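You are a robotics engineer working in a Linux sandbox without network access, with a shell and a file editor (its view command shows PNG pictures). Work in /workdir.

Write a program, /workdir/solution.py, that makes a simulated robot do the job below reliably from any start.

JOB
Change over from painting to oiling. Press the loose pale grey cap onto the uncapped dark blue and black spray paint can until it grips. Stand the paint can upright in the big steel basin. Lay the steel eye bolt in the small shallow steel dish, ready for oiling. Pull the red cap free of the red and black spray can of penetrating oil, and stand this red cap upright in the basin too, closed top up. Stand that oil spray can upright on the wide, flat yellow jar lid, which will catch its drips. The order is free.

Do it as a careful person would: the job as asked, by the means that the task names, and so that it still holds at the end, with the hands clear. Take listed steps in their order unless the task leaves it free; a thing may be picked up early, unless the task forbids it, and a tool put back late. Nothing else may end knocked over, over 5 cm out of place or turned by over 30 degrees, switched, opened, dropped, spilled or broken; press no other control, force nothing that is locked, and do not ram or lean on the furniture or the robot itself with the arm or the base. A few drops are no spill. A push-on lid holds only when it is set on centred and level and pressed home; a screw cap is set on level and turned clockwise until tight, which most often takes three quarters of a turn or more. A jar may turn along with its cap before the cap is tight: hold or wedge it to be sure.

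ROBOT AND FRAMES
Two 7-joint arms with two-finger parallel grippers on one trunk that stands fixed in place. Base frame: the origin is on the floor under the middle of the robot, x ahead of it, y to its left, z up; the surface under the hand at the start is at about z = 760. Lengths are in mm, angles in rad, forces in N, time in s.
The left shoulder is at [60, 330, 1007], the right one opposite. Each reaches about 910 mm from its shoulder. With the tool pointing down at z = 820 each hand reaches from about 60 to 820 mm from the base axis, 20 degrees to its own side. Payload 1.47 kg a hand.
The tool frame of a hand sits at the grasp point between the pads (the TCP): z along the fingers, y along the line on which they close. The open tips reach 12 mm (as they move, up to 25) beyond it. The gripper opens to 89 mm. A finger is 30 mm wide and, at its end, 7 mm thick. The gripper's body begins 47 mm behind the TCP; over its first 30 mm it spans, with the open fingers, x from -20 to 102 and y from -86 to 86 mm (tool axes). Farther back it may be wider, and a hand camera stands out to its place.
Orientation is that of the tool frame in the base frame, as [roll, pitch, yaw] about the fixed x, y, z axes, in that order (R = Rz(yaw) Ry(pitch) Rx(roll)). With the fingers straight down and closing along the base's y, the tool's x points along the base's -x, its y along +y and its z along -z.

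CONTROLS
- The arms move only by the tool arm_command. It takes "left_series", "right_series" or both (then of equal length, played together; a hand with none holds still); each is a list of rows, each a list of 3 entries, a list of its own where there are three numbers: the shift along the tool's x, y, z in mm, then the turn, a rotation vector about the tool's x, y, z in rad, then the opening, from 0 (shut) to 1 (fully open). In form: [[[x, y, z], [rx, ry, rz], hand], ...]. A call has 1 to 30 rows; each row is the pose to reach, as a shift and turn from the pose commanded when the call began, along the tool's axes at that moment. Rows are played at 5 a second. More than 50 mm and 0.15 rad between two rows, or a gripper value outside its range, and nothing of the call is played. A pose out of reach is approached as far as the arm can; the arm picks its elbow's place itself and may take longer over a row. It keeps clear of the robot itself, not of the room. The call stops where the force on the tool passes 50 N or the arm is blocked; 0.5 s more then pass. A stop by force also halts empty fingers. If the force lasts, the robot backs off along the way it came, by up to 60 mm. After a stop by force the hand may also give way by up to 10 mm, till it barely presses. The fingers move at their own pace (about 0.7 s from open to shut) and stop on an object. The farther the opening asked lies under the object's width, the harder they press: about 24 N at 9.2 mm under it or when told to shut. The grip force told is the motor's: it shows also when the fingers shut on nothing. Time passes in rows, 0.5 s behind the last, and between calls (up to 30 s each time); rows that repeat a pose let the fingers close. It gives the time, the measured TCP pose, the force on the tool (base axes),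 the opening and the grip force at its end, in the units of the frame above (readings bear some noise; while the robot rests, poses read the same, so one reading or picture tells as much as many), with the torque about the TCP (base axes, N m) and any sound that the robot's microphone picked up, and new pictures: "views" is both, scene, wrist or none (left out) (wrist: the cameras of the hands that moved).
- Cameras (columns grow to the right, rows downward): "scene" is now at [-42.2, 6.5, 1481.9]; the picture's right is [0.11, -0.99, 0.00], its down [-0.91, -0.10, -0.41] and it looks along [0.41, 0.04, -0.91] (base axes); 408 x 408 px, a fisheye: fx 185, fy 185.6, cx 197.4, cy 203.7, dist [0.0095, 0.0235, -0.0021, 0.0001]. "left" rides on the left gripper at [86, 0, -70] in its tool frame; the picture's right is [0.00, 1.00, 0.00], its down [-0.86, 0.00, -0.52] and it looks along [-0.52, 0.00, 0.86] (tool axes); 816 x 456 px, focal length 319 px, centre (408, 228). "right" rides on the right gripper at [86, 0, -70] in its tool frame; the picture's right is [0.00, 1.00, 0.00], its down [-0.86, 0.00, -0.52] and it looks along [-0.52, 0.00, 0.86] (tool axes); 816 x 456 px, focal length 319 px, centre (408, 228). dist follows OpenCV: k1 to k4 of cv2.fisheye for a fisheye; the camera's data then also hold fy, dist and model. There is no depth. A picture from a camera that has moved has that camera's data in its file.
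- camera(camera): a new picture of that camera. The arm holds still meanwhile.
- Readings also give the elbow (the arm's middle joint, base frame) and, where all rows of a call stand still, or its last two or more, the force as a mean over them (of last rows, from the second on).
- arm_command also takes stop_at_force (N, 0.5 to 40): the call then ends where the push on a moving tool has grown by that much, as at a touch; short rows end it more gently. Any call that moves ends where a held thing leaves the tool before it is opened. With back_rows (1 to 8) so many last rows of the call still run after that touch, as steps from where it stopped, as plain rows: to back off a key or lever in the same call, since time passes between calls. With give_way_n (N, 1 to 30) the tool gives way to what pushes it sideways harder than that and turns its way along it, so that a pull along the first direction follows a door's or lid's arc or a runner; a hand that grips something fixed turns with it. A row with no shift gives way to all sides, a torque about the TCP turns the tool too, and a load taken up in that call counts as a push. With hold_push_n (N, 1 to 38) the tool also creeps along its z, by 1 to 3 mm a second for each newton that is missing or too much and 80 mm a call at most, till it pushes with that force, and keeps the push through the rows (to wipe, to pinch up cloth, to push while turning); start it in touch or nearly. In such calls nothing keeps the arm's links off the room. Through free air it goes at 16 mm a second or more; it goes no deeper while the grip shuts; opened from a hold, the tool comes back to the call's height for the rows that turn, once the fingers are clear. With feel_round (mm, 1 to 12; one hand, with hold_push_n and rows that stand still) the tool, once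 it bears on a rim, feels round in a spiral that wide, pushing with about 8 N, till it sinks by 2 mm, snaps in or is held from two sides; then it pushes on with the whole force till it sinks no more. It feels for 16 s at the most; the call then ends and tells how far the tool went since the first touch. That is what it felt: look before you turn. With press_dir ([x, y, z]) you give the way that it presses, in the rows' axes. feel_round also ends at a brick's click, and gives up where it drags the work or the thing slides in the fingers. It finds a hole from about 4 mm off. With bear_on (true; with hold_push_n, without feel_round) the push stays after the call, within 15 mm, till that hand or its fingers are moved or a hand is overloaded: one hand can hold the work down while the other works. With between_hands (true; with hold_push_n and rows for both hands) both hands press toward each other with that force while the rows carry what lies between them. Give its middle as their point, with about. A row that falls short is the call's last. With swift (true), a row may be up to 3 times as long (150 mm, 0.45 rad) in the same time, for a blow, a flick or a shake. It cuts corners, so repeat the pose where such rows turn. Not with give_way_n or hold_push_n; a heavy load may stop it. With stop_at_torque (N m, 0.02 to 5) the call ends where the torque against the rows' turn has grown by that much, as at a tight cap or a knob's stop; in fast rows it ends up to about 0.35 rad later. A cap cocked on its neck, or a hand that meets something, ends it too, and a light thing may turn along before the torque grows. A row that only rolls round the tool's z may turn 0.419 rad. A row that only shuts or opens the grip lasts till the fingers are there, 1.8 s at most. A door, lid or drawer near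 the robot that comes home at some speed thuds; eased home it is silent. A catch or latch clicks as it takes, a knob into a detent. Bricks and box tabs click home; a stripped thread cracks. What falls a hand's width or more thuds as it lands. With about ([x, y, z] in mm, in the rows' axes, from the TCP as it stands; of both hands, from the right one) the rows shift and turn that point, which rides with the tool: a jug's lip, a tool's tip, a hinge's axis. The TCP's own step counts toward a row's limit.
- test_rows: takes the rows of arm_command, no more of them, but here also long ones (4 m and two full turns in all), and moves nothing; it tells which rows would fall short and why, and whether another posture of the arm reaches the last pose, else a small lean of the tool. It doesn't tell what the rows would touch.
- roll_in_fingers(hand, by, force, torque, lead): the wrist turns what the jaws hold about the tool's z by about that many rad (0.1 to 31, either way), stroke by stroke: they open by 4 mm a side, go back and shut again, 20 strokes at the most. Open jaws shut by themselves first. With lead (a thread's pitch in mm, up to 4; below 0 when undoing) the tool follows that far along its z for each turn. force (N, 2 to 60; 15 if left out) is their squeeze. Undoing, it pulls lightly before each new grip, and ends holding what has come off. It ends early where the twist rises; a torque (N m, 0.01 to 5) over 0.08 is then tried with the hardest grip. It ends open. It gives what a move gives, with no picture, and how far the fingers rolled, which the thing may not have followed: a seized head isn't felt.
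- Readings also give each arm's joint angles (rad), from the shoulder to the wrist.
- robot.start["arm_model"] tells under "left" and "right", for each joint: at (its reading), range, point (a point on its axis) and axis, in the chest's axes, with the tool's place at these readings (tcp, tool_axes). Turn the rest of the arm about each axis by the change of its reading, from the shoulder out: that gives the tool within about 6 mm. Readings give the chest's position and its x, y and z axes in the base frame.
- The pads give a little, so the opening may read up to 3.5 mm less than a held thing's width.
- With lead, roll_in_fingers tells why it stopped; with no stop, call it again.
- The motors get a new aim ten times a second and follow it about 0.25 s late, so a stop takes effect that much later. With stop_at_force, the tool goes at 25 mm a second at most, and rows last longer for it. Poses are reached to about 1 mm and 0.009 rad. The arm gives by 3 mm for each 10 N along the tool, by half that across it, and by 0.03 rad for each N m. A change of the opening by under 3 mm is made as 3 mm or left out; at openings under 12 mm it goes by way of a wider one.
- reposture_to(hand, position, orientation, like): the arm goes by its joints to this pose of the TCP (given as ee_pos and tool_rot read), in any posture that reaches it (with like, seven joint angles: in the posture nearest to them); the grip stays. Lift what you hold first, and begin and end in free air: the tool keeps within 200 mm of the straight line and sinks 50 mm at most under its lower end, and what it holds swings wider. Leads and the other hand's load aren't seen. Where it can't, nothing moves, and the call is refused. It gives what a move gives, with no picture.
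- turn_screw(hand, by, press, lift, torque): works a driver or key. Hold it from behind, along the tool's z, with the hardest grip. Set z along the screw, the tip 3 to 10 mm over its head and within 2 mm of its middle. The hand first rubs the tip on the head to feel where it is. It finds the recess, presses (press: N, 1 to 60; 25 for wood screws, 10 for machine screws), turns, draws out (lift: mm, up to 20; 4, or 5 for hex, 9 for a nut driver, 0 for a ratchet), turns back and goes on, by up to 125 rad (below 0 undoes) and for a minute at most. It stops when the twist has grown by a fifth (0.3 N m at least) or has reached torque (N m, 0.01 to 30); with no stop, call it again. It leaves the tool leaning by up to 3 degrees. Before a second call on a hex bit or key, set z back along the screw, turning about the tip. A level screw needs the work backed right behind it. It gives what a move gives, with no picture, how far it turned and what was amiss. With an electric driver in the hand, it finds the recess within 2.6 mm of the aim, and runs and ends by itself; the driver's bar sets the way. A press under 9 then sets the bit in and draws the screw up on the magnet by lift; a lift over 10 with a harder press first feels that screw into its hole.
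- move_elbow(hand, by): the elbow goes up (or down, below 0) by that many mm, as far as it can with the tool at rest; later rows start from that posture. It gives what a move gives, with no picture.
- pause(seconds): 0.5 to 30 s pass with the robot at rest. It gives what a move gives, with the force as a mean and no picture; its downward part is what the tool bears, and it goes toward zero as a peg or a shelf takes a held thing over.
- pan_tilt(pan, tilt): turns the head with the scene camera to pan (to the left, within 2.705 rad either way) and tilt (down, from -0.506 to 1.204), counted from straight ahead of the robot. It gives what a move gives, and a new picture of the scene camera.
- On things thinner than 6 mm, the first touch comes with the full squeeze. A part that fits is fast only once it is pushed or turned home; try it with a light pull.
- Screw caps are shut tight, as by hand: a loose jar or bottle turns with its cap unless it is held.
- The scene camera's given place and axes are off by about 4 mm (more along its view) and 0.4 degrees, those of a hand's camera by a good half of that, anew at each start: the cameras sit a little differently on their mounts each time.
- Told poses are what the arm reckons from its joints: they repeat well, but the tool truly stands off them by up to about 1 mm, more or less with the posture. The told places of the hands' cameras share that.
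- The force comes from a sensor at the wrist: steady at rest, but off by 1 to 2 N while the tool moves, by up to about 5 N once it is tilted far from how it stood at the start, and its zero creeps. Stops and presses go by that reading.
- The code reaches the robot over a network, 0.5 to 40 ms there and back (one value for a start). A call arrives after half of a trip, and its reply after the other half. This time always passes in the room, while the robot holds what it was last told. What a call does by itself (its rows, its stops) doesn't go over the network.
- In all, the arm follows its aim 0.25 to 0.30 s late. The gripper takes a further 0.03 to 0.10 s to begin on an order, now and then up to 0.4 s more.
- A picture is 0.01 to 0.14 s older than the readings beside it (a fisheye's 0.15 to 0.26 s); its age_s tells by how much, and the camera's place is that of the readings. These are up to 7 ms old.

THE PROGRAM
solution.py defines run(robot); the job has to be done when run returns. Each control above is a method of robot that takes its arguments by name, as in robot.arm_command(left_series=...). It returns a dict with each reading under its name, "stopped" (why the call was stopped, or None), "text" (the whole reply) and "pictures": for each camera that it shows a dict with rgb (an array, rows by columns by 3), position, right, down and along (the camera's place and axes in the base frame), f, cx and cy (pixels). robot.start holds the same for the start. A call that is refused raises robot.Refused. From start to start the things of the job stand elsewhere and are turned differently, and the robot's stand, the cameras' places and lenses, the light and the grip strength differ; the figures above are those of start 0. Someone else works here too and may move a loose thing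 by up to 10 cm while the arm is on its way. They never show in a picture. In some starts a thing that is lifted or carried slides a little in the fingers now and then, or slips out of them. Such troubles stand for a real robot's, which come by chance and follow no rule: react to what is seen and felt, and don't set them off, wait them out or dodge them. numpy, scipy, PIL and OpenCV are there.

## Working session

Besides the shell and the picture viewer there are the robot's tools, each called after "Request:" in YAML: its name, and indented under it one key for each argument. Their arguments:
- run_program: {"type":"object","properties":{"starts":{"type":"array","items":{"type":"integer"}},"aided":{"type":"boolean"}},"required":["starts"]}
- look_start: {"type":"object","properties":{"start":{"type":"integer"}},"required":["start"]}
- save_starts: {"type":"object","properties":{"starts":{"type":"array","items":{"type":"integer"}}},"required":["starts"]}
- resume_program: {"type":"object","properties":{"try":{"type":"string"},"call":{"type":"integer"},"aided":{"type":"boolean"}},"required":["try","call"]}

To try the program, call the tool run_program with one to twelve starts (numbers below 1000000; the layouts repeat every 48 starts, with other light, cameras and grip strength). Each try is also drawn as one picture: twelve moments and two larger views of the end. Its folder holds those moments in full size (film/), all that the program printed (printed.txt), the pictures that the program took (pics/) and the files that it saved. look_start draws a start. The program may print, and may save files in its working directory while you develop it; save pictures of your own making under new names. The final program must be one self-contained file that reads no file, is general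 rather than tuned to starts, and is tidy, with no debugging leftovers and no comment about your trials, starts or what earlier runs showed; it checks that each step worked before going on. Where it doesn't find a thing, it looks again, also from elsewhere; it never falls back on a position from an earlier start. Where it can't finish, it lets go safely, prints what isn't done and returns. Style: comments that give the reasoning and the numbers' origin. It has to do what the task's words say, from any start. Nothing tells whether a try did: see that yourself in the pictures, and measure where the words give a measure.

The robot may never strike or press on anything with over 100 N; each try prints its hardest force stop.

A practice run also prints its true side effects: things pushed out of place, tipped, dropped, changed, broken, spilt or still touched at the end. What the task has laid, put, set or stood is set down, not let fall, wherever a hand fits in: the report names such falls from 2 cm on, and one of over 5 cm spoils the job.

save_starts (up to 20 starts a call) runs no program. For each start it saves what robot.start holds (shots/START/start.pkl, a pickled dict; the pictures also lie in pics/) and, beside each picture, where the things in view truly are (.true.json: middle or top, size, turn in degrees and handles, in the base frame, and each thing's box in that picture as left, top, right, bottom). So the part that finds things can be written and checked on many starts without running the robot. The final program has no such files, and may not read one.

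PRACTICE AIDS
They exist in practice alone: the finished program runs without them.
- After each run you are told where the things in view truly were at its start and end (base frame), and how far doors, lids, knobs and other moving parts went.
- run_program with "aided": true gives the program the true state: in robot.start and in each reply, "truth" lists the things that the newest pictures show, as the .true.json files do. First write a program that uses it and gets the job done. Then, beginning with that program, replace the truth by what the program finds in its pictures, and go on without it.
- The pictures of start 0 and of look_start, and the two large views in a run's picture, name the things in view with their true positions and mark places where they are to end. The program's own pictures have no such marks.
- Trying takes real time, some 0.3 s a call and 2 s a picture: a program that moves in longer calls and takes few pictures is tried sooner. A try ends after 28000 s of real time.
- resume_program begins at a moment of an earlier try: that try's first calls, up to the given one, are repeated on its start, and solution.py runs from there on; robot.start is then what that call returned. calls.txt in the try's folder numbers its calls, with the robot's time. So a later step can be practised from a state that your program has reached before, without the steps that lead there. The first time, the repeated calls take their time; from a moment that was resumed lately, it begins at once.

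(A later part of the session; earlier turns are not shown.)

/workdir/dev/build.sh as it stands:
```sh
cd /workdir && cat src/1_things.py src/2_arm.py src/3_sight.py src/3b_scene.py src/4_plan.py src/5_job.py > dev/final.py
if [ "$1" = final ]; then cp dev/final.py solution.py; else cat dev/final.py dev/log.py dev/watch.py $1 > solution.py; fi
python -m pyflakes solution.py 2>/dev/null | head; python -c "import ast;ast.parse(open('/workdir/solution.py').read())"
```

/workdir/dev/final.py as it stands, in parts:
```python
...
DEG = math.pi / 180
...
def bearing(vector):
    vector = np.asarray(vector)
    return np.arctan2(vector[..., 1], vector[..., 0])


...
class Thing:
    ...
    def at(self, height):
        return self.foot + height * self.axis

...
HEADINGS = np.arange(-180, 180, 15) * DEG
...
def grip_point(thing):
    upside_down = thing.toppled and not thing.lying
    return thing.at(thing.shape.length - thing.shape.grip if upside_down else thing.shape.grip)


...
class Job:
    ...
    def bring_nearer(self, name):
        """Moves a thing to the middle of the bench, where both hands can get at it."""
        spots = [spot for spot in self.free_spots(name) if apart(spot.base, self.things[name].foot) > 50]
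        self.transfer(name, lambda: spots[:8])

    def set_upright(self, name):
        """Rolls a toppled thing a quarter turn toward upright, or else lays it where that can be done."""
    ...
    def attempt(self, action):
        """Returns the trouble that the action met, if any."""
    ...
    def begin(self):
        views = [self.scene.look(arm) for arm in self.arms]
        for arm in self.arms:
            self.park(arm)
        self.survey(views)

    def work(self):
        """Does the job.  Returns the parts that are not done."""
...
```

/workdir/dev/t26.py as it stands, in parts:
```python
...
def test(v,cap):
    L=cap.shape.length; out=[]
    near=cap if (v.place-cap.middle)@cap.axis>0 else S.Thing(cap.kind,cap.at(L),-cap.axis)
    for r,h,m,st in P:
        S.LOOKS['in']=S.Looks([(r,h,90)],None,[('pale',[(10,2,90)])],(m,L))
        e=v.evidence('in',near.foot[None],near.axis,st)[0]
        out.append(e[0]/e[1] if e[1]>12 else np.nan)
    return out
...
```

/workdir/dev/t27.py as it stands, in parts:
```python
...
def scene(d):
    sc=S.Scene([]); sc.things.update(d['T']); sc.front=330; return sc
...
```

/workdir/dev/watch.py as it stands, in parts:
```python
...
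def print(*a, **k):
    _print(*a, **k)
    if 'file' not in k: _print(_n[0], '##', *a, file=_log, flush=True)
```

```bash
cd /workdir; cat src/5_job.py
```

```text
# ---------------------------------------------------------------------------
# The job
# ---------------------------------------------------------------------------

SEAT = 147.5  # height of the grey cap's rim on the paint can
BASIN_SPREAD = 39.0  # cap and can stand this far off the middle: 12 apart, 5 inside the flat of the floor
MOST_SLIDE = 26.0  # a load that touches higher than this rests on something else
LEAST_WEIGHT = 1.4  # N; the cans weigh 2.8 and 3.9, a cap next to nothing
TOUCH = 4.0  # N; the force reads up to 2 N off while the hand moves
# For a hand on its own side: x, y, height over the bench and lean.  From the first
# the two cameras see all that is in reach; the others look behind things.
VIEWPOINTS = (500, 220, 380, 35), (380, 60, 330, 20), (650, 80, 330, 30), (470, 450, 330, 25)
TRIES = 6  # of one part of the job before it is given up
ROUNDS = 50  # the job takes 6 or 7 when nothing goes wrong


class Changed(Trouble):
    """Something is not where the plan had it; this is no failure, the plan is made anew."""


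class OutOfReach(Trouble):
    """No grasp or place was found."""


Part = namedtuple("Part", "words done ready action waits", defaults=(False,))


class Job:
    def __init__(self, robot):
        readings = dict(robot.start)
        self.left, self.right = self.arms = [Arm(robot, side, readings) for side in ("left", "right")]
        self.scene = Scene(self.arms)
        self.things = self.scene.things
        self.cap_grips = False
        self.misses = 0  # how often a thing was not where the hand came for it
        self.unplaced = set()  # wherever these fell, they are yet to be set down by hand

    # -- moving about and looking ------------------------------------------

    def others(self, *names):
        return [thing for name, thing in self.things.items() if name not in names]

    def travel(self, arm, pose):
        """Takes an empty hand up over everything, across, and down to the pose."""
        self.park(self.right if arm is self.left else self.left)
        arm.move(raised(arm, arm.pose), raised(arm, pose), pose)

    def park(self, arm):
        if not arm.parked:
            arm.opening = FULL_OPENING
            high = raised(arm, arm.pose)
            arm.move(high, raised(arm, np.r_[high[:2], arm.home[2:5], high[5]]))
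            arm.reposture(arm.home)
            arm.parked = True

    def look(self, arm, need=None):
        """Takes a picture; the plan is void if a thing has moved or the needed one is not seen."""
        before = dict(self.things)
        self.scene.look(arm)
        if need and need not in self.scene.seen:
            self.scene.lost.add(need)
            self.misses += 1
            raise Trouble(f"the {need} is not where it was")
        for name, new in self.things.items():
            if new.kind != before[name].kind or np.linalg.norm(new.foot - before[name].foot) > 20:
                raise Changed(f"the {name} has moved")

    def survey(self, views=()):
        """Looks over the bench with each hand, and from more places as long as something is missing."""
        views = list(views)
        # A look-alike that has misled the search would do so again from the same place.
        first = max(0, self.misses - 1) if self.scene.missing() else 0
        for index, (x, y, height, lean) in enumerate(np.roll(VIEWPOINTS, -first, 0)):
            if index and not self.scene.missing():
                break
            for arm in self.arms:
                self.travel(arm, np.array([x, arm.sign * y, BENCH + height, 0, lean * DEG, 0]))
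                views.append(self.scene.look(arm))
            self.scene.search(views)

    # -- taking, carrying and setting down ---------------------------------

    def inland(self, points):
        """How far inside the area that the job's things span; there the bench is sure to be bare."""
        sides = ConvexHull(self.scene.ground).equations
        return -(points[..., :2] @ sides[:, :2].T + sides[:, 2]).max(-1)

    def free_spots(self, name):
        """Bare places for a thing, the best first."""
        grid = box(np.arange(250, 800, 30), np.arange(-300, 400, 30), [BENCH])
        outside = np.all([apart(grid, thing.middle) > thing.shape.radius for thing in self.others(name)], 0)
        grid = grid[outside & (self.inland(grid) > 45)]
        space = clearance(grid[:, None], self.others(name)) - SHAPES[name].radius
        costs = apart(grid, [540, 30]) / 100 + ROOM_COST * np.maximum(0, 50 - space)
        return [Spot(grid[i], costs[i]) for i in np.argsort(costs) if space[i] > GOOD_ROOM]

    def approach(self, name, pick):
        """Brings the open hand round the thing, correcting the grasp by looks from ever closer."""
        def aim():
            return unwound(arm, pick.grasp(self.things[name]))

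        arm = pick.arm
        if arm is None:
            raise OutOfReach(f"no hand can do that with the {name}")
        arm.opening = FULL_OPENING
        off = backed(aim(), STAND_OFF)
        high = raised(arm, off)
        self.travel(arm, high)
        if high[2] - off[2] > 50:  # see that nothing has come into the way before going down
            self.look(arm)
        for distance in STAND_OFF, CLOSE_BY:
            arm.move(backed(aim(), distance))
            self.look(arm, need=name)
        thing, grasp = self.things[name], aim()
        if grasp_rooms(arm, grasp[None], grasp_opening(thing), self.others(name))[0] < LEAST_ROOM / 2:
            raise Trouble(f"there is no room for the hand at the {name}")
        arm.opening = grasp_opening(thing)
        arm.move(backed(grasp, CLOSE_BY - 8), within=1.2)
        if name == "eye bolt":  # the bench itself gives the height
            arm.feel(shifted(grasp, 8 * UP), TOUCH, 5.0) or arm.feel(shifted(grasp, -5 * UP), TOUCH / 2)
            arrived = arm.pose[2] < grasp[2] + 2.5
            arm.move(shifted(arm.pose, 1.0 * UP))
        else:
            arrived = not arm.feel(grasp, TOUCH, 5.0)
        if not arrived:
            arm.move(backed(grasp, STAND_OFF))
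            raise Trouble(f"the fingers met something on their way round the {name}")
        if name != "eye bolt":  # shutting on a can that was moved meanwhile could knock it over
            try:
                self.look(arm, need=name)
            except Trouble:
                arm.move(backed(grasp, STAND_OFF))
                raise

    def grip(self, name, pick):
        """Gets hold of a thing.  Returns the arm."""
        self.approach(name, pick)
        arm, thing = pick.arm, self.things[name]
        arm.tare = arm.read("contact_force")[2]
        arm.set_opening(held_width(thing) - FULL_SQUEEZE)
        if not arm.opening + 3 < arm.gap < held_width(thing) + 3:
            self.release(arm, grasp_opening(thing))
            self.scene.lost.add(name)
            raise Trouble(f"the fingers missed the {name}")
        arm.load = self.things.pop(name).into_tool(arm.measured())
        arm.load.foot[1] -= arm.load.at(arm.load.shape.grip)[1]  # the fingers have centred it
        return arm

    def take(self, name, goal):
        """Picks the thing up with a grasp that also suits the goal.  Returns the arm."""
        arm = self.grip(name, best_pick(self.arms, self.things[name], goal(), self.others(name)))
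        self.unplaced.discard(name)
        arm.move(shifted(arm.pose, CARRY_HEIGHT * UP))
        self.weigh(arm)
        return arm

    def carry(self, arm, path):
        """Moves with a load.  A can that slid down on to the bench would be dragged till it
        tips, so while one hangs low it goes slowly and a change in its weight stops the move."""
        if name_of(arm.load.kind) not in CAP_OF:
            return arm.move(*path)
        poses = between([arm.pose, *path], CARRY_STEP)
        low = lift_needed(placed(arm.points(), poses), [], 0) > -2 * CARRY_HEIGHT
        for run in np.split(np.arange(len(poses)), np.flatnonzero(np.diff(low)) + 1):
            if not low[run[0]]:
                arm.move(*poses[run])
            elif arm.play(poses[run], stop_at_force=TOUCH / 2):
                break
        self.weigh(arm)

    def weigh(self, arm):
        """Checks that a can still hangs in the fingers."""
        name = name_of(arm.load.kind)
        if name not in CAP_OF or arm.weight > LEAST_WEIGHT:
            return
        # Either it has slid down on to something, or only its cap is left in the fingers.
        can, high = arm.load.out_of_tool(arm.pose), arm.pose
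        foot = np.r_[can.foot[:2], BENCH]
        if can.kind == name or "pop" not in arm.heard and arm.feel(shifted(high, -10 * UP), TOUCH):
            self.scene.put(Thing(can.kind, foot))
            self.release(arm, FULL_OPENING)
            raise Dropped(can.kind, arm)
        arm.move(high)
        self.leave_can(name, arm, foot)
        self.cap_grips &= name != "paint can"
        raise Trouble(f"the {CAP_OF[name]} came off by itself")

    def leave_can(self, name, arm, foot):
        """Notes that the hand holds only the cap, and that its can stands bare."""
        can, cap = arm.load, CAP_OF[name]
        self.scene.put(Thing(name, foot))
        arm.load = Thing(cap, can.at(can.shape.length - SHAPES[cap].length), can.axis)

    def bring(self, arm, goal, target=None, short=0.0):
        """Carries the load to just over its goal, looking on the way.  Returns the final pose.

        With short, the hand stops that far before the goal, where its load does not hide it.
        """
        for _ in range(12):
            end, cost = best_placement(arm, arm.load, goal(), self.others(), arm.pose)
            if not np.isfinite(cost):
                raise OutOfReach(f"there is no place for the {arm.load.kind}")
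            stop = shifted(end, -short * level(end[5]))
            stop[2] += max(0, lift_needed(placed(arm.points(), end), self.others(), TIGHT_ROOM) + CARRY_HEIGHT)
            if apart(arm.pose, stop) < 15 and abs(arm.pose[3:] - stop[3:]).max() < 0.15 \
                    and (target is None or target in self.scene.seen):
                return end
            path = carry_path(arm, stop, self.others(), self.inland)
            leg = np.cumsum(apart(path[1:], path[:-1])) < 200  # look again after this much way
            self.carry(arm, path[np.r_[True, leg]])
            self.scene.look(arm)
            if target in self.scene.lost:
                raise Trouble(f"the {target} is not where it was")
        raise Trouble(f"the place for the {arm.load.kind} could not be made out")

    def lower(self, arm, end):
        """Goes over the end pose and down; tells whether the load came to bear at about that height."""
        arm.move(np.r_[end[:2], arm.pose[2], end[3:]], within=1.0)
        arm.feel(shifted(end, 10 * UP), TOUCH, 5.0)
        return arm.feel(shifted(end, -12 * UP), TOUCH / 2) and arm.pose[2] - end[2] < MOST_SLIDE

    def release(self, arm, opening):
        arm.load = None
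        arm.set_opening(opening)
        arm.move(backed(arm.pose, STAND_OFF))

    def let_go(self, arm, end):
        """Leaves the load where the end pose has it, and sees that it stays there."""
        thing = arm.load.out_of_tool(end).settled()
        name = self.scene.put(thing)
        self.release(arm, release_opening(thing))
        self.look(arm, need=name)

    def set_down(self, arm, goal, target=None):
        """Carries the load to its goal and lets go once it is seen and felt to stand there."""
        for _ in range(3):
            end = self.bring(arm, goal, target)
            over = np.r_[end[:2], arm.pose[2], end[3:]]
            before = self.things.get(target)
            bears = self.lower(arm, end)
            self.scene.look(arm)
            stayed = not target or (target not in self.scene.lost and apart(self.things[target].foot, before.foot) < 10)
            if bears and stayed:
                return self.let_go(arm, end)
            arm.move(over)
        raise Trouble(f"the {arm.load.kind} did not come to rest as it should")

    def transfer(self, name, goal, target=None):
        self.set_down(self.take(name, goal), goal, target)

    def bring_nearer(self, name):
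        """Moves a thing to the middle of the bench, where both hands can get at it."""
        spots = [spot for spot in self.free_spots(name) if apart(spot.base, self.things[name].foot) > 50]
        self.transfer(name, lambda: spots[:8])

    def set_upright(self, name):
        """Rolls a toppled thing a quarter turn toward upright, or else lays it where that can be done."""
        thing, others = self.things[name], self.others(name)
        pick = best_tipping(self.arms, thing, others, self.inland)
        if pick.arm is None:
            for spot in self.free_spots(name)[:15]:
                for way in HEADINGS[::3] if thing.lying else [None]:
                    moved = Thing(thing.kind, thing.foot, thing.axis if way is None else level(way))
                    moved.foot += spot.base - moved.base
                    goal = [spot._replace(bearing=way)]
                    if best_tipping(self.arms, moved, others, self.inland).arm \
                            and best_pick(self.arms, thing, goal, others).arm:
                        return self.transfer(name, lambda: goal)
        arm = self.grip(name, pick)
        path = tipping_path(arm.load.out_of_tool(arm.measured()), arm.pose, 30)
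        arm.move(*path)
        end = shifted(path[-1], -8 * UP)
        if not self.lower(arm, end):
            raise Trouble(f"the {name} did not come to rest as it should")
        self.let_go(arm, end)

    # -- the parts of the job ----------------------------------------------

    def basin_spots(self, name):
        basin = self.things["basin"]
        floor = basin.at(basin.shape.floor)
        # Each takes the side away from the other, which leaves that one room and the shorter way in.
        rival = self.things.get("paint can" if name == "red cap" else "red cap", basin)
        # The hand has most room when it faces straight in or out, so the sides match its headings.
        away = HEADINGS[np.argmax(level(HEADINGS) @ (floor - rival.foot))]
        return [Spot(floor + BASIN_SPREAD * level(away + turn), 1 - math.cos(turn))
                for turn in np.arange(12) * 30 * DEG]

    def uncap_oil_can(self):
        can = self.things["oil can"]
        plan = plan_uncapping(self.left, self.right, can, self.others("oil can"))
        if plan is None:
            return self.make_room_for_uncapping()
        left, right = self.arms
        heading = plan.hold[5]
        off = backed(plan.hold, STAND_OFF + 25)
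        high = np.r_[off[:2], left.home[2], off[3:]]
        self.park(right)
        self.park(left)
        left.reposture(high, wrist_up=True)
        try:
            self.look(left)
            for distance in STAND_OFF + 25, CLOSE_BY + 5:
                left.move(backed(hold_pose(self.things["oil can"], heading), distance))
                self.look(left, need="oil can")
            hold = hold_pose(self.things["oil can"], heading)
            left.move(backed(hold, CLOSE_BY - 5), hold)
            left.set_opening(held_width(can) - FULL_SQUEEZE)
            if left.gap < left.opening + 3:
                raise Trouble("the fingers missed the oil can")
            self.pull_cap(plan.pull)
        finally:
            if abs(left.pose[2] - off[2]) < 40:
                left.set_opening(FULL_OPENING)
            left.move(np.r_[off[:2], max(off[2], left.pose[2]), off[3:]], high)
            left.reposture(left.home)
            left.parked = True
        self.set_down(right, lambda: self.basin_spots("red cap"), "basin")

    def pull_cap(self, pull):
        left, right = self.arms
        off = backed(pull, STAND_OFF)
        right.move(raised(right, off), off)
        try:
            self.look(right)
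            can = self.things["oil can"]
            pull[:3] = can.at(can.shape.grip)
            # The holding fingers have centred the can between them.
            across = rotation(left.pose)[:, 1]
            pull[:3] += across * (across @ (left.measured()[:3] - pull[:3]))
            right.move(backed(pull, CLOSE_BY - 8), within=1.2)
            if right.feel(pull, TOUCH, 5.0):
                raise Trouble("the fingers met something on their way round the red cap")
            right.tare = right.read("contact_force")[2]
            right.set_opening(held_width(can) - FULL_SQUEEZE)
            # The two arms together give about 2 mm for each newton, so the way must be long.
            stopped = right.play(between([pull, shifted(pull, 0.8 * PULL * UP)], 2.0))
            right.heard.clear()  # this pop is not the grey cap's
            if stopped or abs(right.weight) > 5:
                right.move(pull)
                raise Trouble("the red cap did not come free")
            if right.gap < right.opening + 3:
                self.scene.lost.add("oil can")
                raise Trouble("the fingers lost the red cap")
        except Trouble:
            right.set_opening(FULL_OPENING)
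            right.move(off)
            raise
        right.load = self.things["oil can"].into_tool(pull)
        self.leave_can("oil can", right, [*pull[:2], can.foot[2]])
        right.move(shifted(pull, (PULL + 15) * UP))

    def make_room_for_uncapping(self):
        for spot in self.free_spots("oil can"):
            moved = Thing("capped oil can", spot.base)
            if plan_uncapping(self.left, self.right, moved, self.others("oil can")) \
                    and apart(spot.base, self.things["oil can"].foot) > 20:
                return self.transfer("oil can", lambda: [spot])
        raise OutOfReach("there is no room to hold the oil can from the side")

    def cap_paint_can(self):
        def seat():
            return [Spot(self.things["paint can"].at(SEAT))]

        try:
            arm = self.take("grey cap", seat)
        except OutOfReach:
            return self.bring_nearer("paint can")
        end = self.bring(arm, seat, "paint can", short=70)
        can = self.things["paint can"]
        over = np.r_[end[:2], arm.pose[2], end[3:]]
        arm.move(over)
        self.scene.look(arm)  # a last check, for the cap's rim must not come down on the nozzle
        if "paint can" in self.scene.lost or apart(self.things["paint can"].foot, can.foot) > 8:
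            raise Changed("the paint can has moved")
        if not self.lower(arm, end):
            arm.move(over)
            raise Trouble("the cap did not go over the paint can's dome")
        # The cap snaps on at about 12 N; pushed much harder, it would slide in the fingers.
        # Stretched out, the arm gives by 1 mm for each newton, so the way must be long.
        arm.heard.clear()
        arm.feel(shifted(arm.pose, -33 * UP), 17, 1.5)
        self.cap_grips = "snap" in arm.heard
        self.scene.put(Thing("capped paint can", can.foot))
        self.release(arm, FULL_OPENING)
        self.look(arm, need="paint can")

    def press_cap_home(self):
        """Presses with the fingertips on a cap that sits on its can but was not heard to snap."""
        can = self.things["paint can"]
        pick = best_pick(self.arms, can, [Spot(can.base)], self.others("paint can"))
        self.approach("paint can", pick)
        arm, can, press = pick.arm, self.things["paint can"], pick.arm.pose
        arm.move(backed(press, STAND_OFF))
        arm.set_opening(25)
        points = placed(hand_points(25), press)
        tips = points[points[:, 2] < points[:, 2].min() + 1].mean(0)
        press = shifted(press, can.at(can.shape.length) - tips)
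        arm.move(shifted(press, 15 * UP), within=1.0)
        pressed = arm.feel(shifted(press, -45 * UP), 24, 3.0)
        arm.move(shifted(press, 50 * UP))
        if not pressed:
            raise Trouble("the fingertips missed the grey cap")
        self.cap_grips = True  # lifting the can by its cap puts this to the test

    def stand_in_basin(self, name):
        if self.in_basin("paint can"):  # beside the tall can no hand can reach the floor
            return self.bring_nearer("paint can")
        try:
            self.transfer(name, lambda: self.basin_spots(name), "basin")
        except OutOfReach:
            if any(arm.load for arm in self.arms):
                raise
            if self.within("red cap", "basin", BASIN_SPREAD - 8) and name == "paint can":
                return self.stand_in_basin("red cap")  # it stands too near the middle
            self.bring_nearer(name)

    def stand_on_lid(self):
        lid = lambda: [Spot(self.things["yellow lid"].at(SHAPES["yellow lid"].floor))]
        self.transfer("oil can", lid, "yellow lid")

    def lay_in_dish(self):
        floor = lambda: [Spot(self.things["dish"].at(SHAPES["dish"].floor))]
        self.transfer("eye bolt", floor, "dish")

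    # -- what is done ------------------------------------------------------

    def within(self, name, vessel, distance):
        known = self.scene.known()
        return (name in known and vessel in known and name not in self.unplaced and not known[name].toppled
                and apart(known[name].middle, known[vessel].foot) < distance)

    def in_basin(self, name):
        return self.within(name, "basin", 56)

    def parts(self):
        """The parts of the job, in the order in which they are best done."""
        known = self.scene.known()
        kinds = {thing.kind for thing in known.values() if not thing.toppled}
        capped = "capped paint can" in kinds and self.cap_grips

        def have(*wanted):
            return kinds.issuperset(wanted)

        return [
            *(Part(f"stand the {name} up again", False, True, lambda name=name: self.set_upright(name))
              for name, thing in known.items() if thing.toppled),
            Part("pull the red cap off the oil can", have("oil can"),
                 have("capped oil can", "basin"), self.uncap_oil_can),
            Part("stand the red cap in the basin", self.in_basin("red cap"),
                 have("red cap", "basin"), lambda: self.stand_in_basin("red cap")),
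            Part("stand the oil can on the yellow lid", have("oil can") and self.within("oil can", "yellow lid", 18),
                 have("oil can", "yellow lid"), self.stand_on_lid),
            Part("set the grey cap on the paint can", have("capped paint can"),
                 have("grey cap", "paint can"), self.cap_paint_can),
            Part("press the grey cap home", capped, have("capped paint can"), self.press_cap_home),
            Part("stand the paint can in the basin", self.in_basin("paint can"),
                 capped and have("basin"), lambda: self.stand_in_basin("paint can"),
                 waits=not self.in_basin("red cap")),
            Part("lay the eye bolt in the dish", self.within("eye bolt", "dish", 45),
                 have("eye bolt", "dish"), self.lay_in_dish),
        ]

    # -- the whole ---------------------------------------------------------

    def empty_hands(self):
        """Sets down whatever is held: on a free spot, or if that fails where the hand is."""
        for arm in self.arms:
            if arm.load:
                spots = self.free_spots(name_of(arm.load.kind))[:10]
                self.attempt(lambda: self.set_down(arm, lambda: spots))
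            if arm.load:
                arm.feel(shifted(arm.pose, (lift_needed(placed(arm.points(), arm.pose), [], 0) - 5) * UP), TOUCH)
                self.release(arm, release_opening(arm.load))

    def attempt(self, action):
        """Returns the trouble that the action met, if any."""
        try:
            return action() and None
        except Trouble as trouble:
            print(f"  {trouble}")
            if isinstance(trouble, Dropped):
                self.unplaced.add(name_of(trouble.kind))
                self.scene.fallen[name_of(trouble.kind)] = trouble.arm.pose[:3]
                self.cap_grips &= trouble.kind != "capped paint can"  # the jolt may have loosened it
                trouble.arm.set_opening(FULL_OPENING)
                trouble.arm.call("pause", seconds=2)  # time for it to come to rest
            return trouble

    def begin(self):
        views = [self.scene.look(arm) for arm in self.arms]
        for arm in self.arms:
            self.park(arm)
        self.survey(views)

    def work(self):
        """Does the job.  Returns the parts that are not done."""
        tries, put_off = Counter(), Counter()
        self.attempt(self.begin)
        surveyed = True
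        for _ in range(ROUNDS):
            todo = [part for part in self.parts() if part.ready and not part.done and tries[part.words] < TRIES]
            if not surveyed and (not todo or self.scene.missing() and tries["search"] < TRIES):
                surveyed = not self.attempt(self.survey)
                tries["search"] += bool(self.scene.missing())
                continue
            if not todo:
                break
            part = min(todo, key=lambda part: (part.waits, put_off[part.words]))
            print(f"Next: {part.words}")
            trouble, surveyed = self.attempt(part.action), False
            tries[part.words] += 0.5 if isinstance(trouble, (Changed, Dropped)) else 1
            put_off[part.words] += isinstance(trouble, OutOfReach)  # another part may clear the way
            self.attempt(self.empty_hands)
            for arm in self.arms:
                self.cap_grips &= "pop" not in arm.heard
                arm.heard.clear()
        for arm in self.arms:
            self.attempt(lambda: self.park(arm))
        return [part.words for part in self.parts() if not part.done]


def run(robot):
    undone = Job(robot).work()
    print("Not done: " + "; ".join(undone) if undone else "The job is done.")
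```

```bash
cd /workdir; cat dev/log.py dev/watch.py dev/scen.py dev/scen2.py dev/lg.sh
```

```text
import re as _re, sys as _sys
np.set_printoptions(precision=1, suppress=True, linewidth=200)
_log = open('log.txt', 'w'); _call = Arm.call; _n = [0]
def _logged(self, control, **a):
    r = _call(self, control, **a); _n[0] += 1
    f = _sys._getframe(1); chain = []
    while f and len(chain) < 5: chain.append(f.f_code.co_name); f = f.f_back
    rows = a.get(self.side + '_series', [])
    heard = _re.findall(r'heard: [a-z, ]*', r.get('text', ''))
    m = self.measured()
    print(_n[0], f"t{self.readings['time_s']}", self.side[0], control[:6], len(rows), '<'.join(c for c in chain if c not in ('play',)), m[:3], (m[3:] / DEG).round(), 'F', self.read('contact_force'), 'gap', self.gap, self.read('grip_force'),
          self.load.kind if self.load else '-', heard or '', (r['stopped'] or '')[:130], file=_log, flush=True)
    return r
Arm.call = _logged




import pickle as _pickle, time as _time
_TN = {'spray can': 'paint can', 'penetrating oil can': 'oil can', 'eye bolt': 'eye bolt', 'steel basin': 'basin', 'steel parts dish': 'dish', 'yellow jar lid': 'yellow lid'}
def _true(truth):
    out = {}
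    for t in truth or []:
        n = _TN.get(t['name'])
        if t['name'] == 'lid': n = 'grey cap' if abs(min(t['size']) - 51) < 2.5 else 'red cap'
        if n: out[n] = t
    return out
_look, _settle, _find = Scene.look, settle, Scene.find
_k = [0]; _notes = []
def _centre(t):
    n = name_of(t.kind)
    return t.at(26.5 if n == 'eye bolt' else SHAPES[n].length / 2)
def _wlook(self, arm):
    t0 = _time.process_time(); _k[0] += 1; _notes.clear()
    before = {n: (t.kind, t.foot.copy(), t.axis.copy()) for n, t in self.things.items()}; lost0 = set(self.lost)
    loads0 = {a.side: a.load and (a.load.kind, a.load.foot.copy(), a.load.axis.copy()) for a in self.arms}
    view = _look(self, arm); R = arm.readings; T = _true(R.get('truth'))
    P = dict(R['pictures'][arm.side]); P.pop('rgb')
    _pickle.dump({'cam': P, 'side': arm.side, 'truth': T, 'mount': self.mount[arm.side], 'before': before, 'lost0': lost0, 'loads0': loads0,
                  'poses': {a.side: a.measured() for a in self.arms}, 'gaps': {a.side: a.gap for a in self.arms},
                  'joints': {a.side: a.read('joint angles') for a in self.arms},
                  'loads': {a.side: a.load and (a.load.kind, a.load.foot, a.load.axis) for a in self.arms},
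                  'things': {n: (t.kind, t.foot, t.axis) for n, t in self.things.items()}}, open(f'v{_k[0]:03d}.pkl', 'wb'))
    cv2.imwrite(f'v{_k[0]:03d}.png', R['pictures'][arm.side]['rgb'][..., ::-1])
    errs = [f"{n}:{np.linalg.norm(_centre(t) - T[n]['centre']):.0f}" for n, t in self.things.items() if n in T and n in self.seen]
    if arm.load and name_of(arm.load.kind) in T:
        l = arm.load.out_of_tool(arm.measured()); errs.append(f"LOAD {(_centre(l) - T[name_of(l.kind)]['centre']) @ rotation(arm.measured())} tilt {np.degrees(np.arccos(min(1, l.axis[2]))):.1f}")
    print(f'{_n[0]} V{_k[0]:03d} cpu{_time.process_time() - t0:.1f}', ' '.join(_notes), '| ERR', ' '.join(errs), '| LOST' if self.lost else '', *self.lost, file=_log, flush=True)
    return view
def _wfollow(self, view, name, _f=Scene.follow):
    self.hide([view], name); s = _settle(view, self.things[name]); r = _f(self, view, name)
    if s.cover > 0.2: _notes.append(f'{name[:5]}={s.score:.2f}/{s.cover:.1f}')
    return r
def _wfind(self, views, name, around, radius, *a):
    t0 = _time.process_time(); r = _find(self, views, name, around, radius, *a)
    if radius > 200 or r.score > FOUND: print(f'{_n[0]}   FIND', name, radius, len(views), r.thing and (r.thing.kind, r.thing.foot, r.thing.axis), f'{r.score:.2f} cpu{_time.process_time() - t0:.1f}', file=_log, flush=True)
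    return r
Scene.look, Scene.follow, Scene.find = _wlook, _wfollow, _wfind
_print = print
def print(*a, **k):
    _print(*a, **k)
    if 'file' not in k: _print(_n[0], '##', *a, file=_log, flush=True)

def _tour(j):
    for x, y, h, lean in VIEWPOINTS[:3]:
        for arm in j.arms:
            j.travel(arm, np.array([x, arm.sign * y, BENCH + h, 0, lean * DEG, 0])); keep = dict(j.things); j.scene.look(arm); j.things.update(keep); j.scene.lost.clear()
def _topple(j, name):
    global tipping_grasps
    keep = tipping_grasps
    def reverse(thing):
        ways = [bearing(thing.axis)] if thing.lying else HEADINGS[::2]
        point = thing.at(thing.shape.length - thing.shape.grip) if thing.lying else grip_point(thing)
        return np.array([[*point, 0, sense * lean * DEG, way + (sense < 0) * np.pi] for lean in (45, 55, 35) for sense in (1, -1) for way in ways])
    tipping_grasps = reverse
    try: print('TOPPLE', name, j.attempt(lambda: j.set_upright(name)), j.things.get(name) and (j.things[name].foot, j.things[name].axis))
    finally: tipping_grasps = keep
    j.scene.lost.clear()
def _until(j, name, test):
    for _ in range(3):
        if not test(j.things[name]): _topple(j, name)
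def run(robot):
    j = Job(robot); j.begin()
    _until(j, 'red cap', lambda t: t.lying); _until(j, 'grey cap', lambda t: t.lying); _tour(j)
    _until(j, 'red cap', lambda t: t.axis[2] < -0.5); _until(j, 'grey cap', lambda t: t.axis[2] < -0.5); _until(j, 'paint can', lambda t: t.lying); _tour(j)
def run(robot):
    j = Job(robot); j.scene.fallen['grey cap'] = np.array([561., -20, 900]); j.scene.front = 330
    print('UNDONE', j.work())
#!/bin/bash
# lg.sh rundir from to
awk -v a=$2 -v b=$3 '$1>=a && $1<=b' $1/log.txt | sed -E 's/<work<run//; s/<<module>//; s/ +/ /g; s/\[ /[/g; s/arm_co //; s/stopped in row/STOP/; s/\((left|right) hand\)//; s/the force on the tool changed.*/force/; s/; the commanded.*//' | cut -c1-${4:-190}
```

```bash
cd /workdir; sh dev/build.sh final; wc -l solution.py; tail -5 solution.py
```

```text
1680 solution.py


def run(robot):
    undone = Job(robot).work()
    print("Not done: " + "; ".join(undone) if undone else "The job is done.")
```

Request:
run_program:
  starts: [42]
  aided: false

```text
start 42: the program ran to its end; ended at 266 s after 177 calls; force stops 0; side effects: none; picture: runs/032_start42/film.png
truly, at the start (base frame, mm): spray can middle [674.0, 44.0, 849.0], turned 85.0 degrees; steel basin middle [620.0, -280.0, 797.0], turned -90.0 degrees; eye bolt middle [511.0, 48.0, 764.0], turned -10.0 degrees; steel parts dish middle [513.0, 312.0, 781.0], turned -120.0 degrees; penetrating oil can middle [785.0, 63.0, 841.0], turned 34.0 degrees; lid middle [785.0, 63.0, 913.0], turned 34.0 degrees; yellow jar lid middle [730.0, 300.0, 768.0], turned -90.0 degrees; lid middle [550.0, -50.0, 786.0], turned -90.0 degrees
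truly, at the end (base frame, mm): spray can middle [582.0, -270.0, 853.0], turned 70.0 degrees; steel basin middle [620.0, -280.0, 797.0], turned -90.0 degrees; eye bolt middle [515.0, 311.0, 778.0], turned -10.0 degrees; steel parts dish middle [513.0, 312.0, 781.0], turned -120.0 degrees; penetrating oil can middle [732.0, 300.0, 857.0], turned 49.0 degrees; lid middle [655.0, -268.0, 787.0], turned -26.0 degrees; yellow jar lid middle [730.0, 300.0, 768.0], turned -90.0 degrees; lid middle [582.0, -270.0, 937.0], turned -106.0 degrees
truly, parts that move: top middle drawer unit drawer slides from 0 (shut) to 455 (open) mm: 0 at the start, 0 to 0 on the way, 0 at the end; blue pliers handle turns from 0 (shut) to 32 (open) degrees: 0 at the start, 0 to 0 on the way, 0 at the end; second middle drawer unit drawer slides from 0 (shut) to 455 (open) mm: 0 at the start, 0 to 0 on the way, 0 at the end; red pliers handle turns from 0 (shut) to 32 (open) degrees: -0 at the start, -0 to -0 on the way, -0 at the end; third middle drawer unit drawer slides from 0 (shut) to 455 (open) mm: 0 at the start, 0 to 0 on the way, 0 at the end
Next: pull the red cap off the oil can
Next: pull the red cap off the oil can
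Next: stand the oil can on the yellow lid
Next: set the grey cap on the paint can
Next: stand the paint can in the basin
Next: lay the eye bolt in the dish
The job is done.
```

View /workdir/runs/032_start42/film.png

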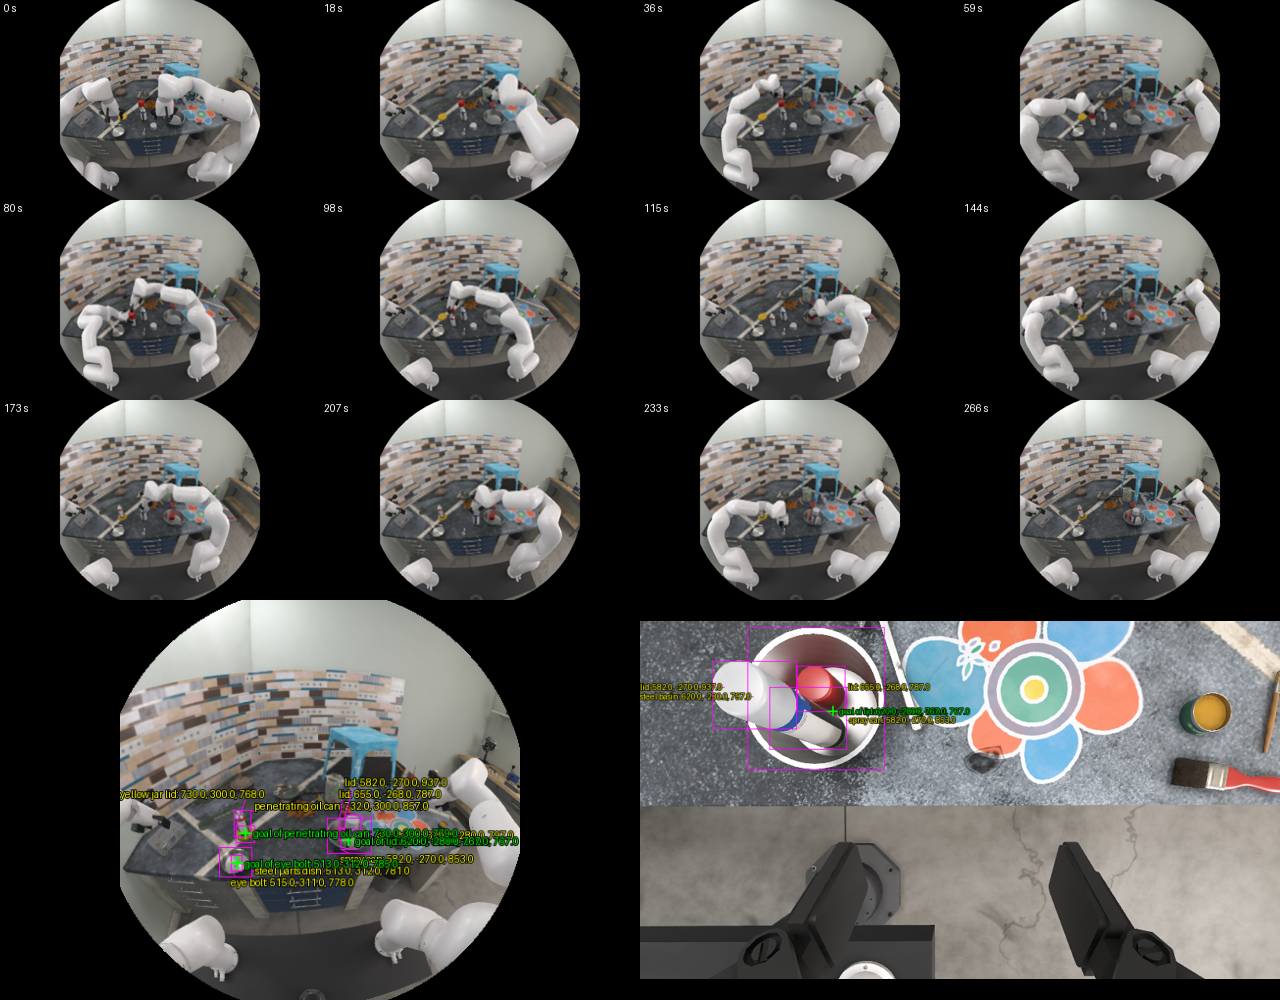

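```bash
cd /workdir; grep -n "missed the eye" runs/024_start34/log.txt runs/024_start35/log.txt | cut -c1-200
```

```text
runs/024_start34/log.txt:225:169 ##   the fingers missed the eye bolt
runs/024_start35/log.txt:192:143 ##   the fingers missed the eye bolt
```

```bash
cd /workdir; dev/lg.sh runs/024_start34 156 186 200; echo; dev/lg.sh runs/024_start35 131 160 200
```

```text
156 t225.6 l 13 move<travel<approach<grip [679.1 103.7 999.1] [0. 0. -22.] F [0.3 0. 0.8] gap 88.8 0.0 - 
157 t225.6 l camera 0 look<_wlook<look<approach<grip [679.1 103.7 999.1] [0. 0. -22.] F [0.3 0. 0.8] gap 88.8 0.0 - 
157 V040 cpu0.2 basin=0.59/0.2 dish=0.38/0.3 yello=0.63/0.8 oil c=0.54/0.7 eye b=0.59/1.0 | ERR yellow lid:2 eye bolt:1 oil can:2 
158 t227.1 l 3 move<approach<grip<take [677.3 101.8 882. ] [0. 0. -22.] F [0. 0. -0.3] gap 88.8 0.1 - 
159 t227.1 l camera 0 look<_wlook<look<approach<grip [677.3 101.8 882. ] [0. 0. -22.] F [0. 0. -0.3] gap 88.8 0.1 - 
159 V041 cpu0.2 yello=0.60/0.7 oil c=0.39/0.2 eye b=0.61/1.0 | ERR yellow lid:2 eye bolt:1 
160 t228.2 l 1 move<approach<grip<take [676.5 103. 846.6] [0. 0. -21.] F [0. -0.2 0. ] gap 88.8 0.1 - 
161 t228.2 l camera 0 look<_wlook<look<approach<grip [676.5 103. 846.6] [0. 0. -21.] F [0. -0.2 0. ] gap 88.8 0.1 - 
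161 V042 cpu0.1 yello=0.58/0.5 eye b=0.61/1.0 | ERR yellow lid:2 eye bolt:1 
162 t229.7 l 1 move<approach<grip<take [676.3 102.2 838.8] [-0. 0. -22.] F [0.2 -0.4 0.1] gap 25.5 0.2 - 
163 t230.7 l 1 move<approach<grip<take [676.6 103.4 837.9] [-0. 0. -22.] F [0. -0.3 0.3] gap 25.5 0.0 - 
164 t233.2 l 9 feel<approach<grip<take [676.3 103.7 794.5] [-0. 0. -22.] F [-0.1 -0.2 -0.1] gap 25.5 0.0 - 
165 t235.1 l 7 feel<approach<grip<take [676.2 103.9 785. ] [-0. 0. -22.] F [0.1 0. 0.5] gap 25.5 0.0 - STOP 7 : force
166 t235.9 l 1 move<approach<grip<take [676.1 103.8 786.3] [-0. 0. -22.] F [-0.2 -0.4 -0.1] gap 25.5 0.1 - 
167 t237.9 l 1 set_opening<grip<take<transfer [676.1 103.8 785. ] [-0. 0. -22.] F [0.1 -0.1 -0.1] gap 0.0 22.9 - 
168 t239.1 l 1 set_opening<release<grip<take [676.1 103.8 785.2] [-0. 0. -22.] F [-0.1 -0.2 0.3] gap 26.1 0.0 - 
169 t240.4 l 3 move<release<grip<take [676.5 103.6 881.5] [0. -0. -22.] F [0.1 -0.5 -0.2] gap 26.1 0.0 - 
169 ## the fingers missed the eye bolt
170 t243.4 l 12 move<travel<survey<attempt [501.2 219.3 1139.8] [-0. 35. 0.] F [0. 0.1 -0.1] gap 26.1 0.1 - 
171 t243.4 l camera 0 look<_wlook<survey<attempt<work [501.2 219.3 1139.8] [-0. 35. 0.] F [0. 0.1 -0.1] gap 26.1 0.1 - 
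171 FIND eye bolt 130.0 1 ('eye bolt', array([575.8, 132.6, 764. ]), array([0.9, -0.4, 0. ])) 0.61 cpu0.1
171 V043 cpu0.3 basin=0.56/0.6 dish=0.46/1.0 yello=0.67/0.8 oil c=0.54/1.0 paint=0.55/0.6 red c=0.68/0.8 eye b=0.05/1.0 | ERR basin:2 dish:3 yellow lid:2 eye bolt:2 red cap:3 oil can:3 paint can:2 
172 t245.1 l 1 move<park<travel<survey [501.2 219.6 1140. ] [0. 30. -0.] F [0.1 0. 0.1] gap 88.8 0.0 - 
173 t246.9 l repost 0 reposture<park<travel<survey<attempt [419.5 520.6 1140.2] [-0. 30. -0.] F [0. -0.2 0. ] gap 88.8 0.0 - 
174 t249.4 r 8 move<travel<survey<attempt [499.2 -220. 1139.1] [0. 35. -0.] F [-0.2 0.4 -0.6] gap 88.8 0.0 - 
175 t249.4 r camera 0 look<_wlook<survey<attempt<work [499.2 -220. 1139.1] [0. 35. -0.] F [-0.2 0.4 -0.6] gap 88.8 0.0 - 
175 V044 cpu0.2 basin=0.83/0.8 yello=0.68/0.8 oil c=0.47/0.2 paint=0.57/0.9 red c=0.64/1.0 eye b=0.60/1.0 | ERR basin:2 yellow lid:5 eye bolt:3 red cap:2 paint can:2 
175 ## Next: lay the eye bolt in the dish
176 t250.6 r 1 move<park<travel<approach [499.5 -219.1 1139.8] [-0. 30. 0.] F [-0.4 0.1 -0.1] gap 88.8 0.1 - 
177 t253.0 r repost 0 reposture<park<travel<approach<grip [421.1 -519.6 1140.4] [0. 30. 0.] F [-0.4 0.2 -0.2] gap 88.8 0.0 - 
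178 t256.0 l 12 move<travel<approach<grip [611. 119.3 996.8] [-0. -0. -22.] F [0.3 0. 0. ] gap 88.8 0.2 - 
179 t256.0 l camera 0 look<_wlook<look<approach<grip [611. 119.3 996.8] [-0. -0. -22.] F [0.3 0. 0. ] gap 88.8 0.2 - 
179 V045 cpu0.2 dish=0.41/0.6 yello=0.63/0.8 oil c=0.60/0.3 eye b=0.56/1.0 | ERR dish:3 yellow lid:3 eye bolt:1 oil can:3 
180 t257.4 l 3 move<approach<grip<take [607.1 119.3 881.3] [-0. -0. -22.] F [0.3 -0.3 0. ] gap 88.8 0.0 - 
181 t257.4 l camera 0 look<_wlook<look<approach<grip [607.1 119.3 881.3] [-0. -0. -22.] F [0.3 -0.3 0. ] gap 88.8 0.0 - 
181 V046 cpu0.2 dish=0.44/0.4 yello=0.59/0.5 eye b=0.56/1.0 | ERR dish:3 yellow lid:3 eye bolt:1 
182 t258.5 l 1 move<approach<grip<take [606.9 121.2 846. ] [-0. -0. -21.] F [0. 0.1 0.2] gap 88.8 0.1 - 
183 t258.5 l camera 0 look<_wlook<look<approach<grip [606.9 121.2 846. ] [-0. -0. -21.] F [0. 0.1 0.2] gap 88.8 0.1 - 
183 V047 cpu0.2 eye b=0.62/1.0 | ERR eye bolt:2 
184 t259.4 l 1 move<approach<grip<take [606. 121. 838.] [-0. -0. -22.] F [0.1 0. 0.3] gap 25.5 0.0 - 
185 t261.8 l 9 feel<approach<grip<take [605.7 120.8 793.3] [-0. -0. -22.] F [-0.3 -0.1 -0.1] gap 25.5 0.0 - 
186 t263.8 l 7 feel<approach<grip<take [605.9 121.1 785.3] [-0. -0. -22.] F [0.2 -0.1 0.5] gap 25.5 0.1 - STOP 7 : force

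131 t192.0 l camera 0 look<_wlook<look<approach<grip [383.1 188. 997.5] [0. 0. 39.] F [0.4 -0.3 0.6] gap 88.8 0.1 - 
131 V034 cpu0.2 basin=0.59/0.3 paint=0.44/0.2 red c=0.48/0.3 eye b=0.51/1.0 | ERR basin:3 eye bolt:3 
132 t193.4 l 3 move<approach<grip<take [381.4 185.9 881.7] [0. -0. 39.] F [0.1 -0.4 0.3] gap 88.8 0.1 - 
133 t193.4 l camera 0 look<_wlook<look<approach<grip [381.4 185.9 881.7] [0. -0. 39.] F [0.1 -0.4 0.3] gap 88.8 0.1 - 
133 V035 cpu0.1 eye b=0.50/1.0 | ERR eye bolt:4 
134 t194.3 l 1 move<approach<grip<take [381. 186.2 846.2] [0. -0. 39.] F [0.3 -0.5 0.2] gap 88.8 0.0 - 
135 t194.3 l camera 0 look<_wlook<look<approach<grip [381. 186.2 846.2] [0. -0. 39.] F [0.3 -0.5 0.2] gap 88.8 0.0 - 
135 V036 cpu0.1 eye b=0.58/1.0 | ERR eye bolt:3 
136 t195.8 l 1 move<approach<grip<take [380.8 186.6 837.8] [0. 0. 41.] F [0.2 -0.6 0.3] gap 25.5 0.0 - 
137 t196.5 l 1 move<approach<grip<take [379.6 187.3 837.8] [0. -0. 41.] F [0.4 -0.6 0.1] gap 25.5 0.0 - 
138 t198.9 l 9 feel<approach<grip<take [379.5 186.5 794.3] [0. -0. 41.] F [0.3 -0.7 0. ] gap 25.5 0.1 - 
139 t200.8 l 7 feel<approach<grip<take [379.6 185.9 785. ] [0. -0. 41.] F [0.6 -0.7 0.8] gap 25.5 0.3 - STOP 7 : force
140 t201.6 l 1 move<approach<grip<take [378.9 187.1 786.1] [0. -0. 41.] F [0.3 -0.6 0.2] gap 25.5 0.1 - 
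141 t202.5 l 1 set_opening<grip<take<transfer [379.2 186.6 786.1] [0. -0. 41.] F [0.1 -0.6 0.3] gap 0.0 22.5 - 
142 t203.7 l 1 set_opening<release<grip<take [379.2 186.6 786.2] [0. -0. 41.] F [0.2 -0.7 0.2] gap 26.0 0.1 - 
143 t205.0 l 3 move<release<grip<take [379.7 187.3 880.8] [0. -0. 41.] F [0.6 -0.5 0.1] gap 26.0 0.0 - 
143 ## the fingers missed the eye bolt
144 t208.5 l 15 move<travel<survey<attempt [499.6 222. 1140. ] [-0. 35. 0.] F [0.3 -0.7 0.1] gap 26.0 0.2 - 
145 t208.5 l camera 0 look<_wlook<survey<attempt<work [499.6 222. 1140. ] [-0. 35. 0.] F [0.3 -0.7 0.1] gap 26.0 0.2 - 
145 V037 cpu0.3 basin=0.71/0.6 dish=0.44/1.0 yello=0.66/0.8 oil c=0.51/1.0 paint=0.52/0.5 red c=0.62/0.8 eye b=0.13/0.4 | ERR basin:2 dish:3 yellow lid:2 red cap:2 oil can:1 paint can:3 | LOST eye bol
146 t210.2 l 1 move<park<travel<survey [499.8 222. 1139.7] [-0. 30. 0.] F [0.2 -0.3 0.1] gap 88.8 0.0 - 
147 t211.8 l repost 0 reposture<park<travel<survey<attempt [420.1 520.1 1140.2] [0. 30. 0.] F [0.7 -0.7 0.1] gap 88.8 0.1 - 
148 t214.0 r 8 move<travel<survey<attempt [500.2 -219.5 1139.6] [-0. 35. 0.] F [-0.3 -0.1 -0.2] gap 88.8 0.0 - 
149 t214.0 r camera 0 look<_wlook<survey<attempt<work [500.2 -219.5 1139.6] [-0. 35. 0.] F [-0.3 -0.1 -0.2] gap 88.8 0.0 - 
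149 FIND eye bolt 130.0 1 ('eye bolt', array([373.3, 121.6, 764. ]), array([0.9, 0.4, 0. ])) 0.54 cpu0.1
149 V038 cpu0.4 basin=0.85/0.8 yello=0.68/0.8 paint=0.49/1.0 red c=0.71/1.0 eye b=0.03/1.0 | ERR basin:2 yellow lid:2 eye bolt:4 red cap:3 paint can:2 
149 ## Next: lay the eye bolt in the dish
150 t215.5 r 1 move<park<travel<approach [499.8 -220. 1139.8] [-0. 30. 0.] F [-0.3 0.4 -0.4] gap 88.8 0.0 - 
151 t217.2 r repost 0 reposture<park<travel<approach<grip [420.1 -520.3 1139.7] [0. 30. -0.] F [-0.3 0.2 -0.2] gap 88.8 0.0 - 
152 t220.1 l 11 move<travel<approach<grip [405.9 135.8 997.7] [-0. -0. 24.] F [0. -0.3 0.2] gap 88.8 0.1 - 
153 t220.1 l camera 0 look<_wlook<look<approach<grip [405.9 135.8 997.7] [-0. -0. 24.] F [0. -0.3 0.2] gap 88.8 0.1 - 
153 V039 cpu0.2 basin=0.61/0.3 eye b=0.54/1.0 | ERR eye bolt:2 
154 t221.4 l 3 move<approach<grip<take [407.4 134.4 881.4] [0. -0. 26.] F [0.5 -0.5 0.5] gap 88.8 0.1 - 
155 t221.4 l camera 0 look<_wlook<look<approach<grip [407.4 134.4 881.4] [0. -0. 26.] F [0.5 -0.5 0.5] gap 88.8 0.1 - 
155 V040 cpu0.1 eye b=0.51/1.0 | ERR eye bolt:3 
156 t222.3 l 1 move<approach<grip<take [406.8 133.8 846.2] [0. -0. 25.] F [0.4 -0.5 0.1] gap 88.8 0.1 - 
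157 t222.3 l camera 0 look<_wlook<look<approach<grip [406.8 133.8 846.2] [0. -0. 25.] F [0.4 -0.5 0.1] gap 88.8 0.1 - 
157 V041 cpu0.2 eye b=0.58/1.0 | ERR eye bolt:3 
158 t223.8 l 1 move<approach<grip<take [406.9 133.5 838.9] [0. -0. 25.] F [0.2 -0.6 0.2] gap 25.5 0.0 - 
159 t226.2 l 9 feel<approach<grip<take [406.5 134. 794.2] [0. -0. 25.] F [0.4 -0.7 0.3] gap 25.5 0.1 - 
160 t228.2 l 7 feel<approach<grip<take [406.6 133.7 785. ] [0. -0. 25.] F [0.1 -0.3 0.8] gap 25.5 0.0 - STOP 7 : force
```

```bash
cd /workdir; cat > dev/scen3.py <<'EOF'

def _topple(j, name):
    global tipping_grasps
    keep = tipping_grasps
    def reverse(thing):
        ways = [bearing(thing.axis)] if thing.lying else HEADINGS[::2]
        point = thing.at(thing.shape.length - thing.shape.grip) if thing.lying else grip_point(thing)
        return np.array([[*point, 0, sense * lean * DEG, way + (sense < 0) * np.pi] for lean in (45, 55, 35) for sense in (1, -1) for way in ways])
    tipping_grasps = reverse
    try: print('TOPPLE', name, j.attempt(lambda: j.set_upright(name)), j.things.get(name) and (j.things[name].foot, j.things[name].axis))
    finally: tipping_grasps = keep
    j.attempt(j.empty_hands)
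    j.scene.lost.clear()
def _until(j, name, test):
    for _ in range(4):
        if name in j.things and not test(j.things[name]): _topple(j, name)
def _forget(j, *names):
    for name in names:
        if name in j.things:
            j.scene.fallen[name] = j.things.pop(name).middle + [30, 20, 100]; j.unplaced.add(name)
    print('FORGOT', names)
_LY = lambda t: t.lying
_UD = lambda t: t.axis[2] < -0.5
EOF
cat > dev/scenA.py <<'EOF'
def run(robot):
    j = Job(robot); j.begin()
    for _ in range(3):
        if 'red cap' not in j.things: j.attempt(j.uncap_oil_can); j.attempt(j.empty_hands)
    j.attempt(j.stand_on_lid)
    j.attempt(lambda: j.bring_nearer('red cap'))
    _until(j, 'red cap', _UD); _until(j, 'grey cap', _UD)
    _forget(j, 'red cap', 'grey cap')
    print('UNDONE', j.work())
EOF
cat dev/scen3.py dev/scenA.py > dev/x.py; sh dev/build.sh dev/x.py
```

```text
(no output)
```

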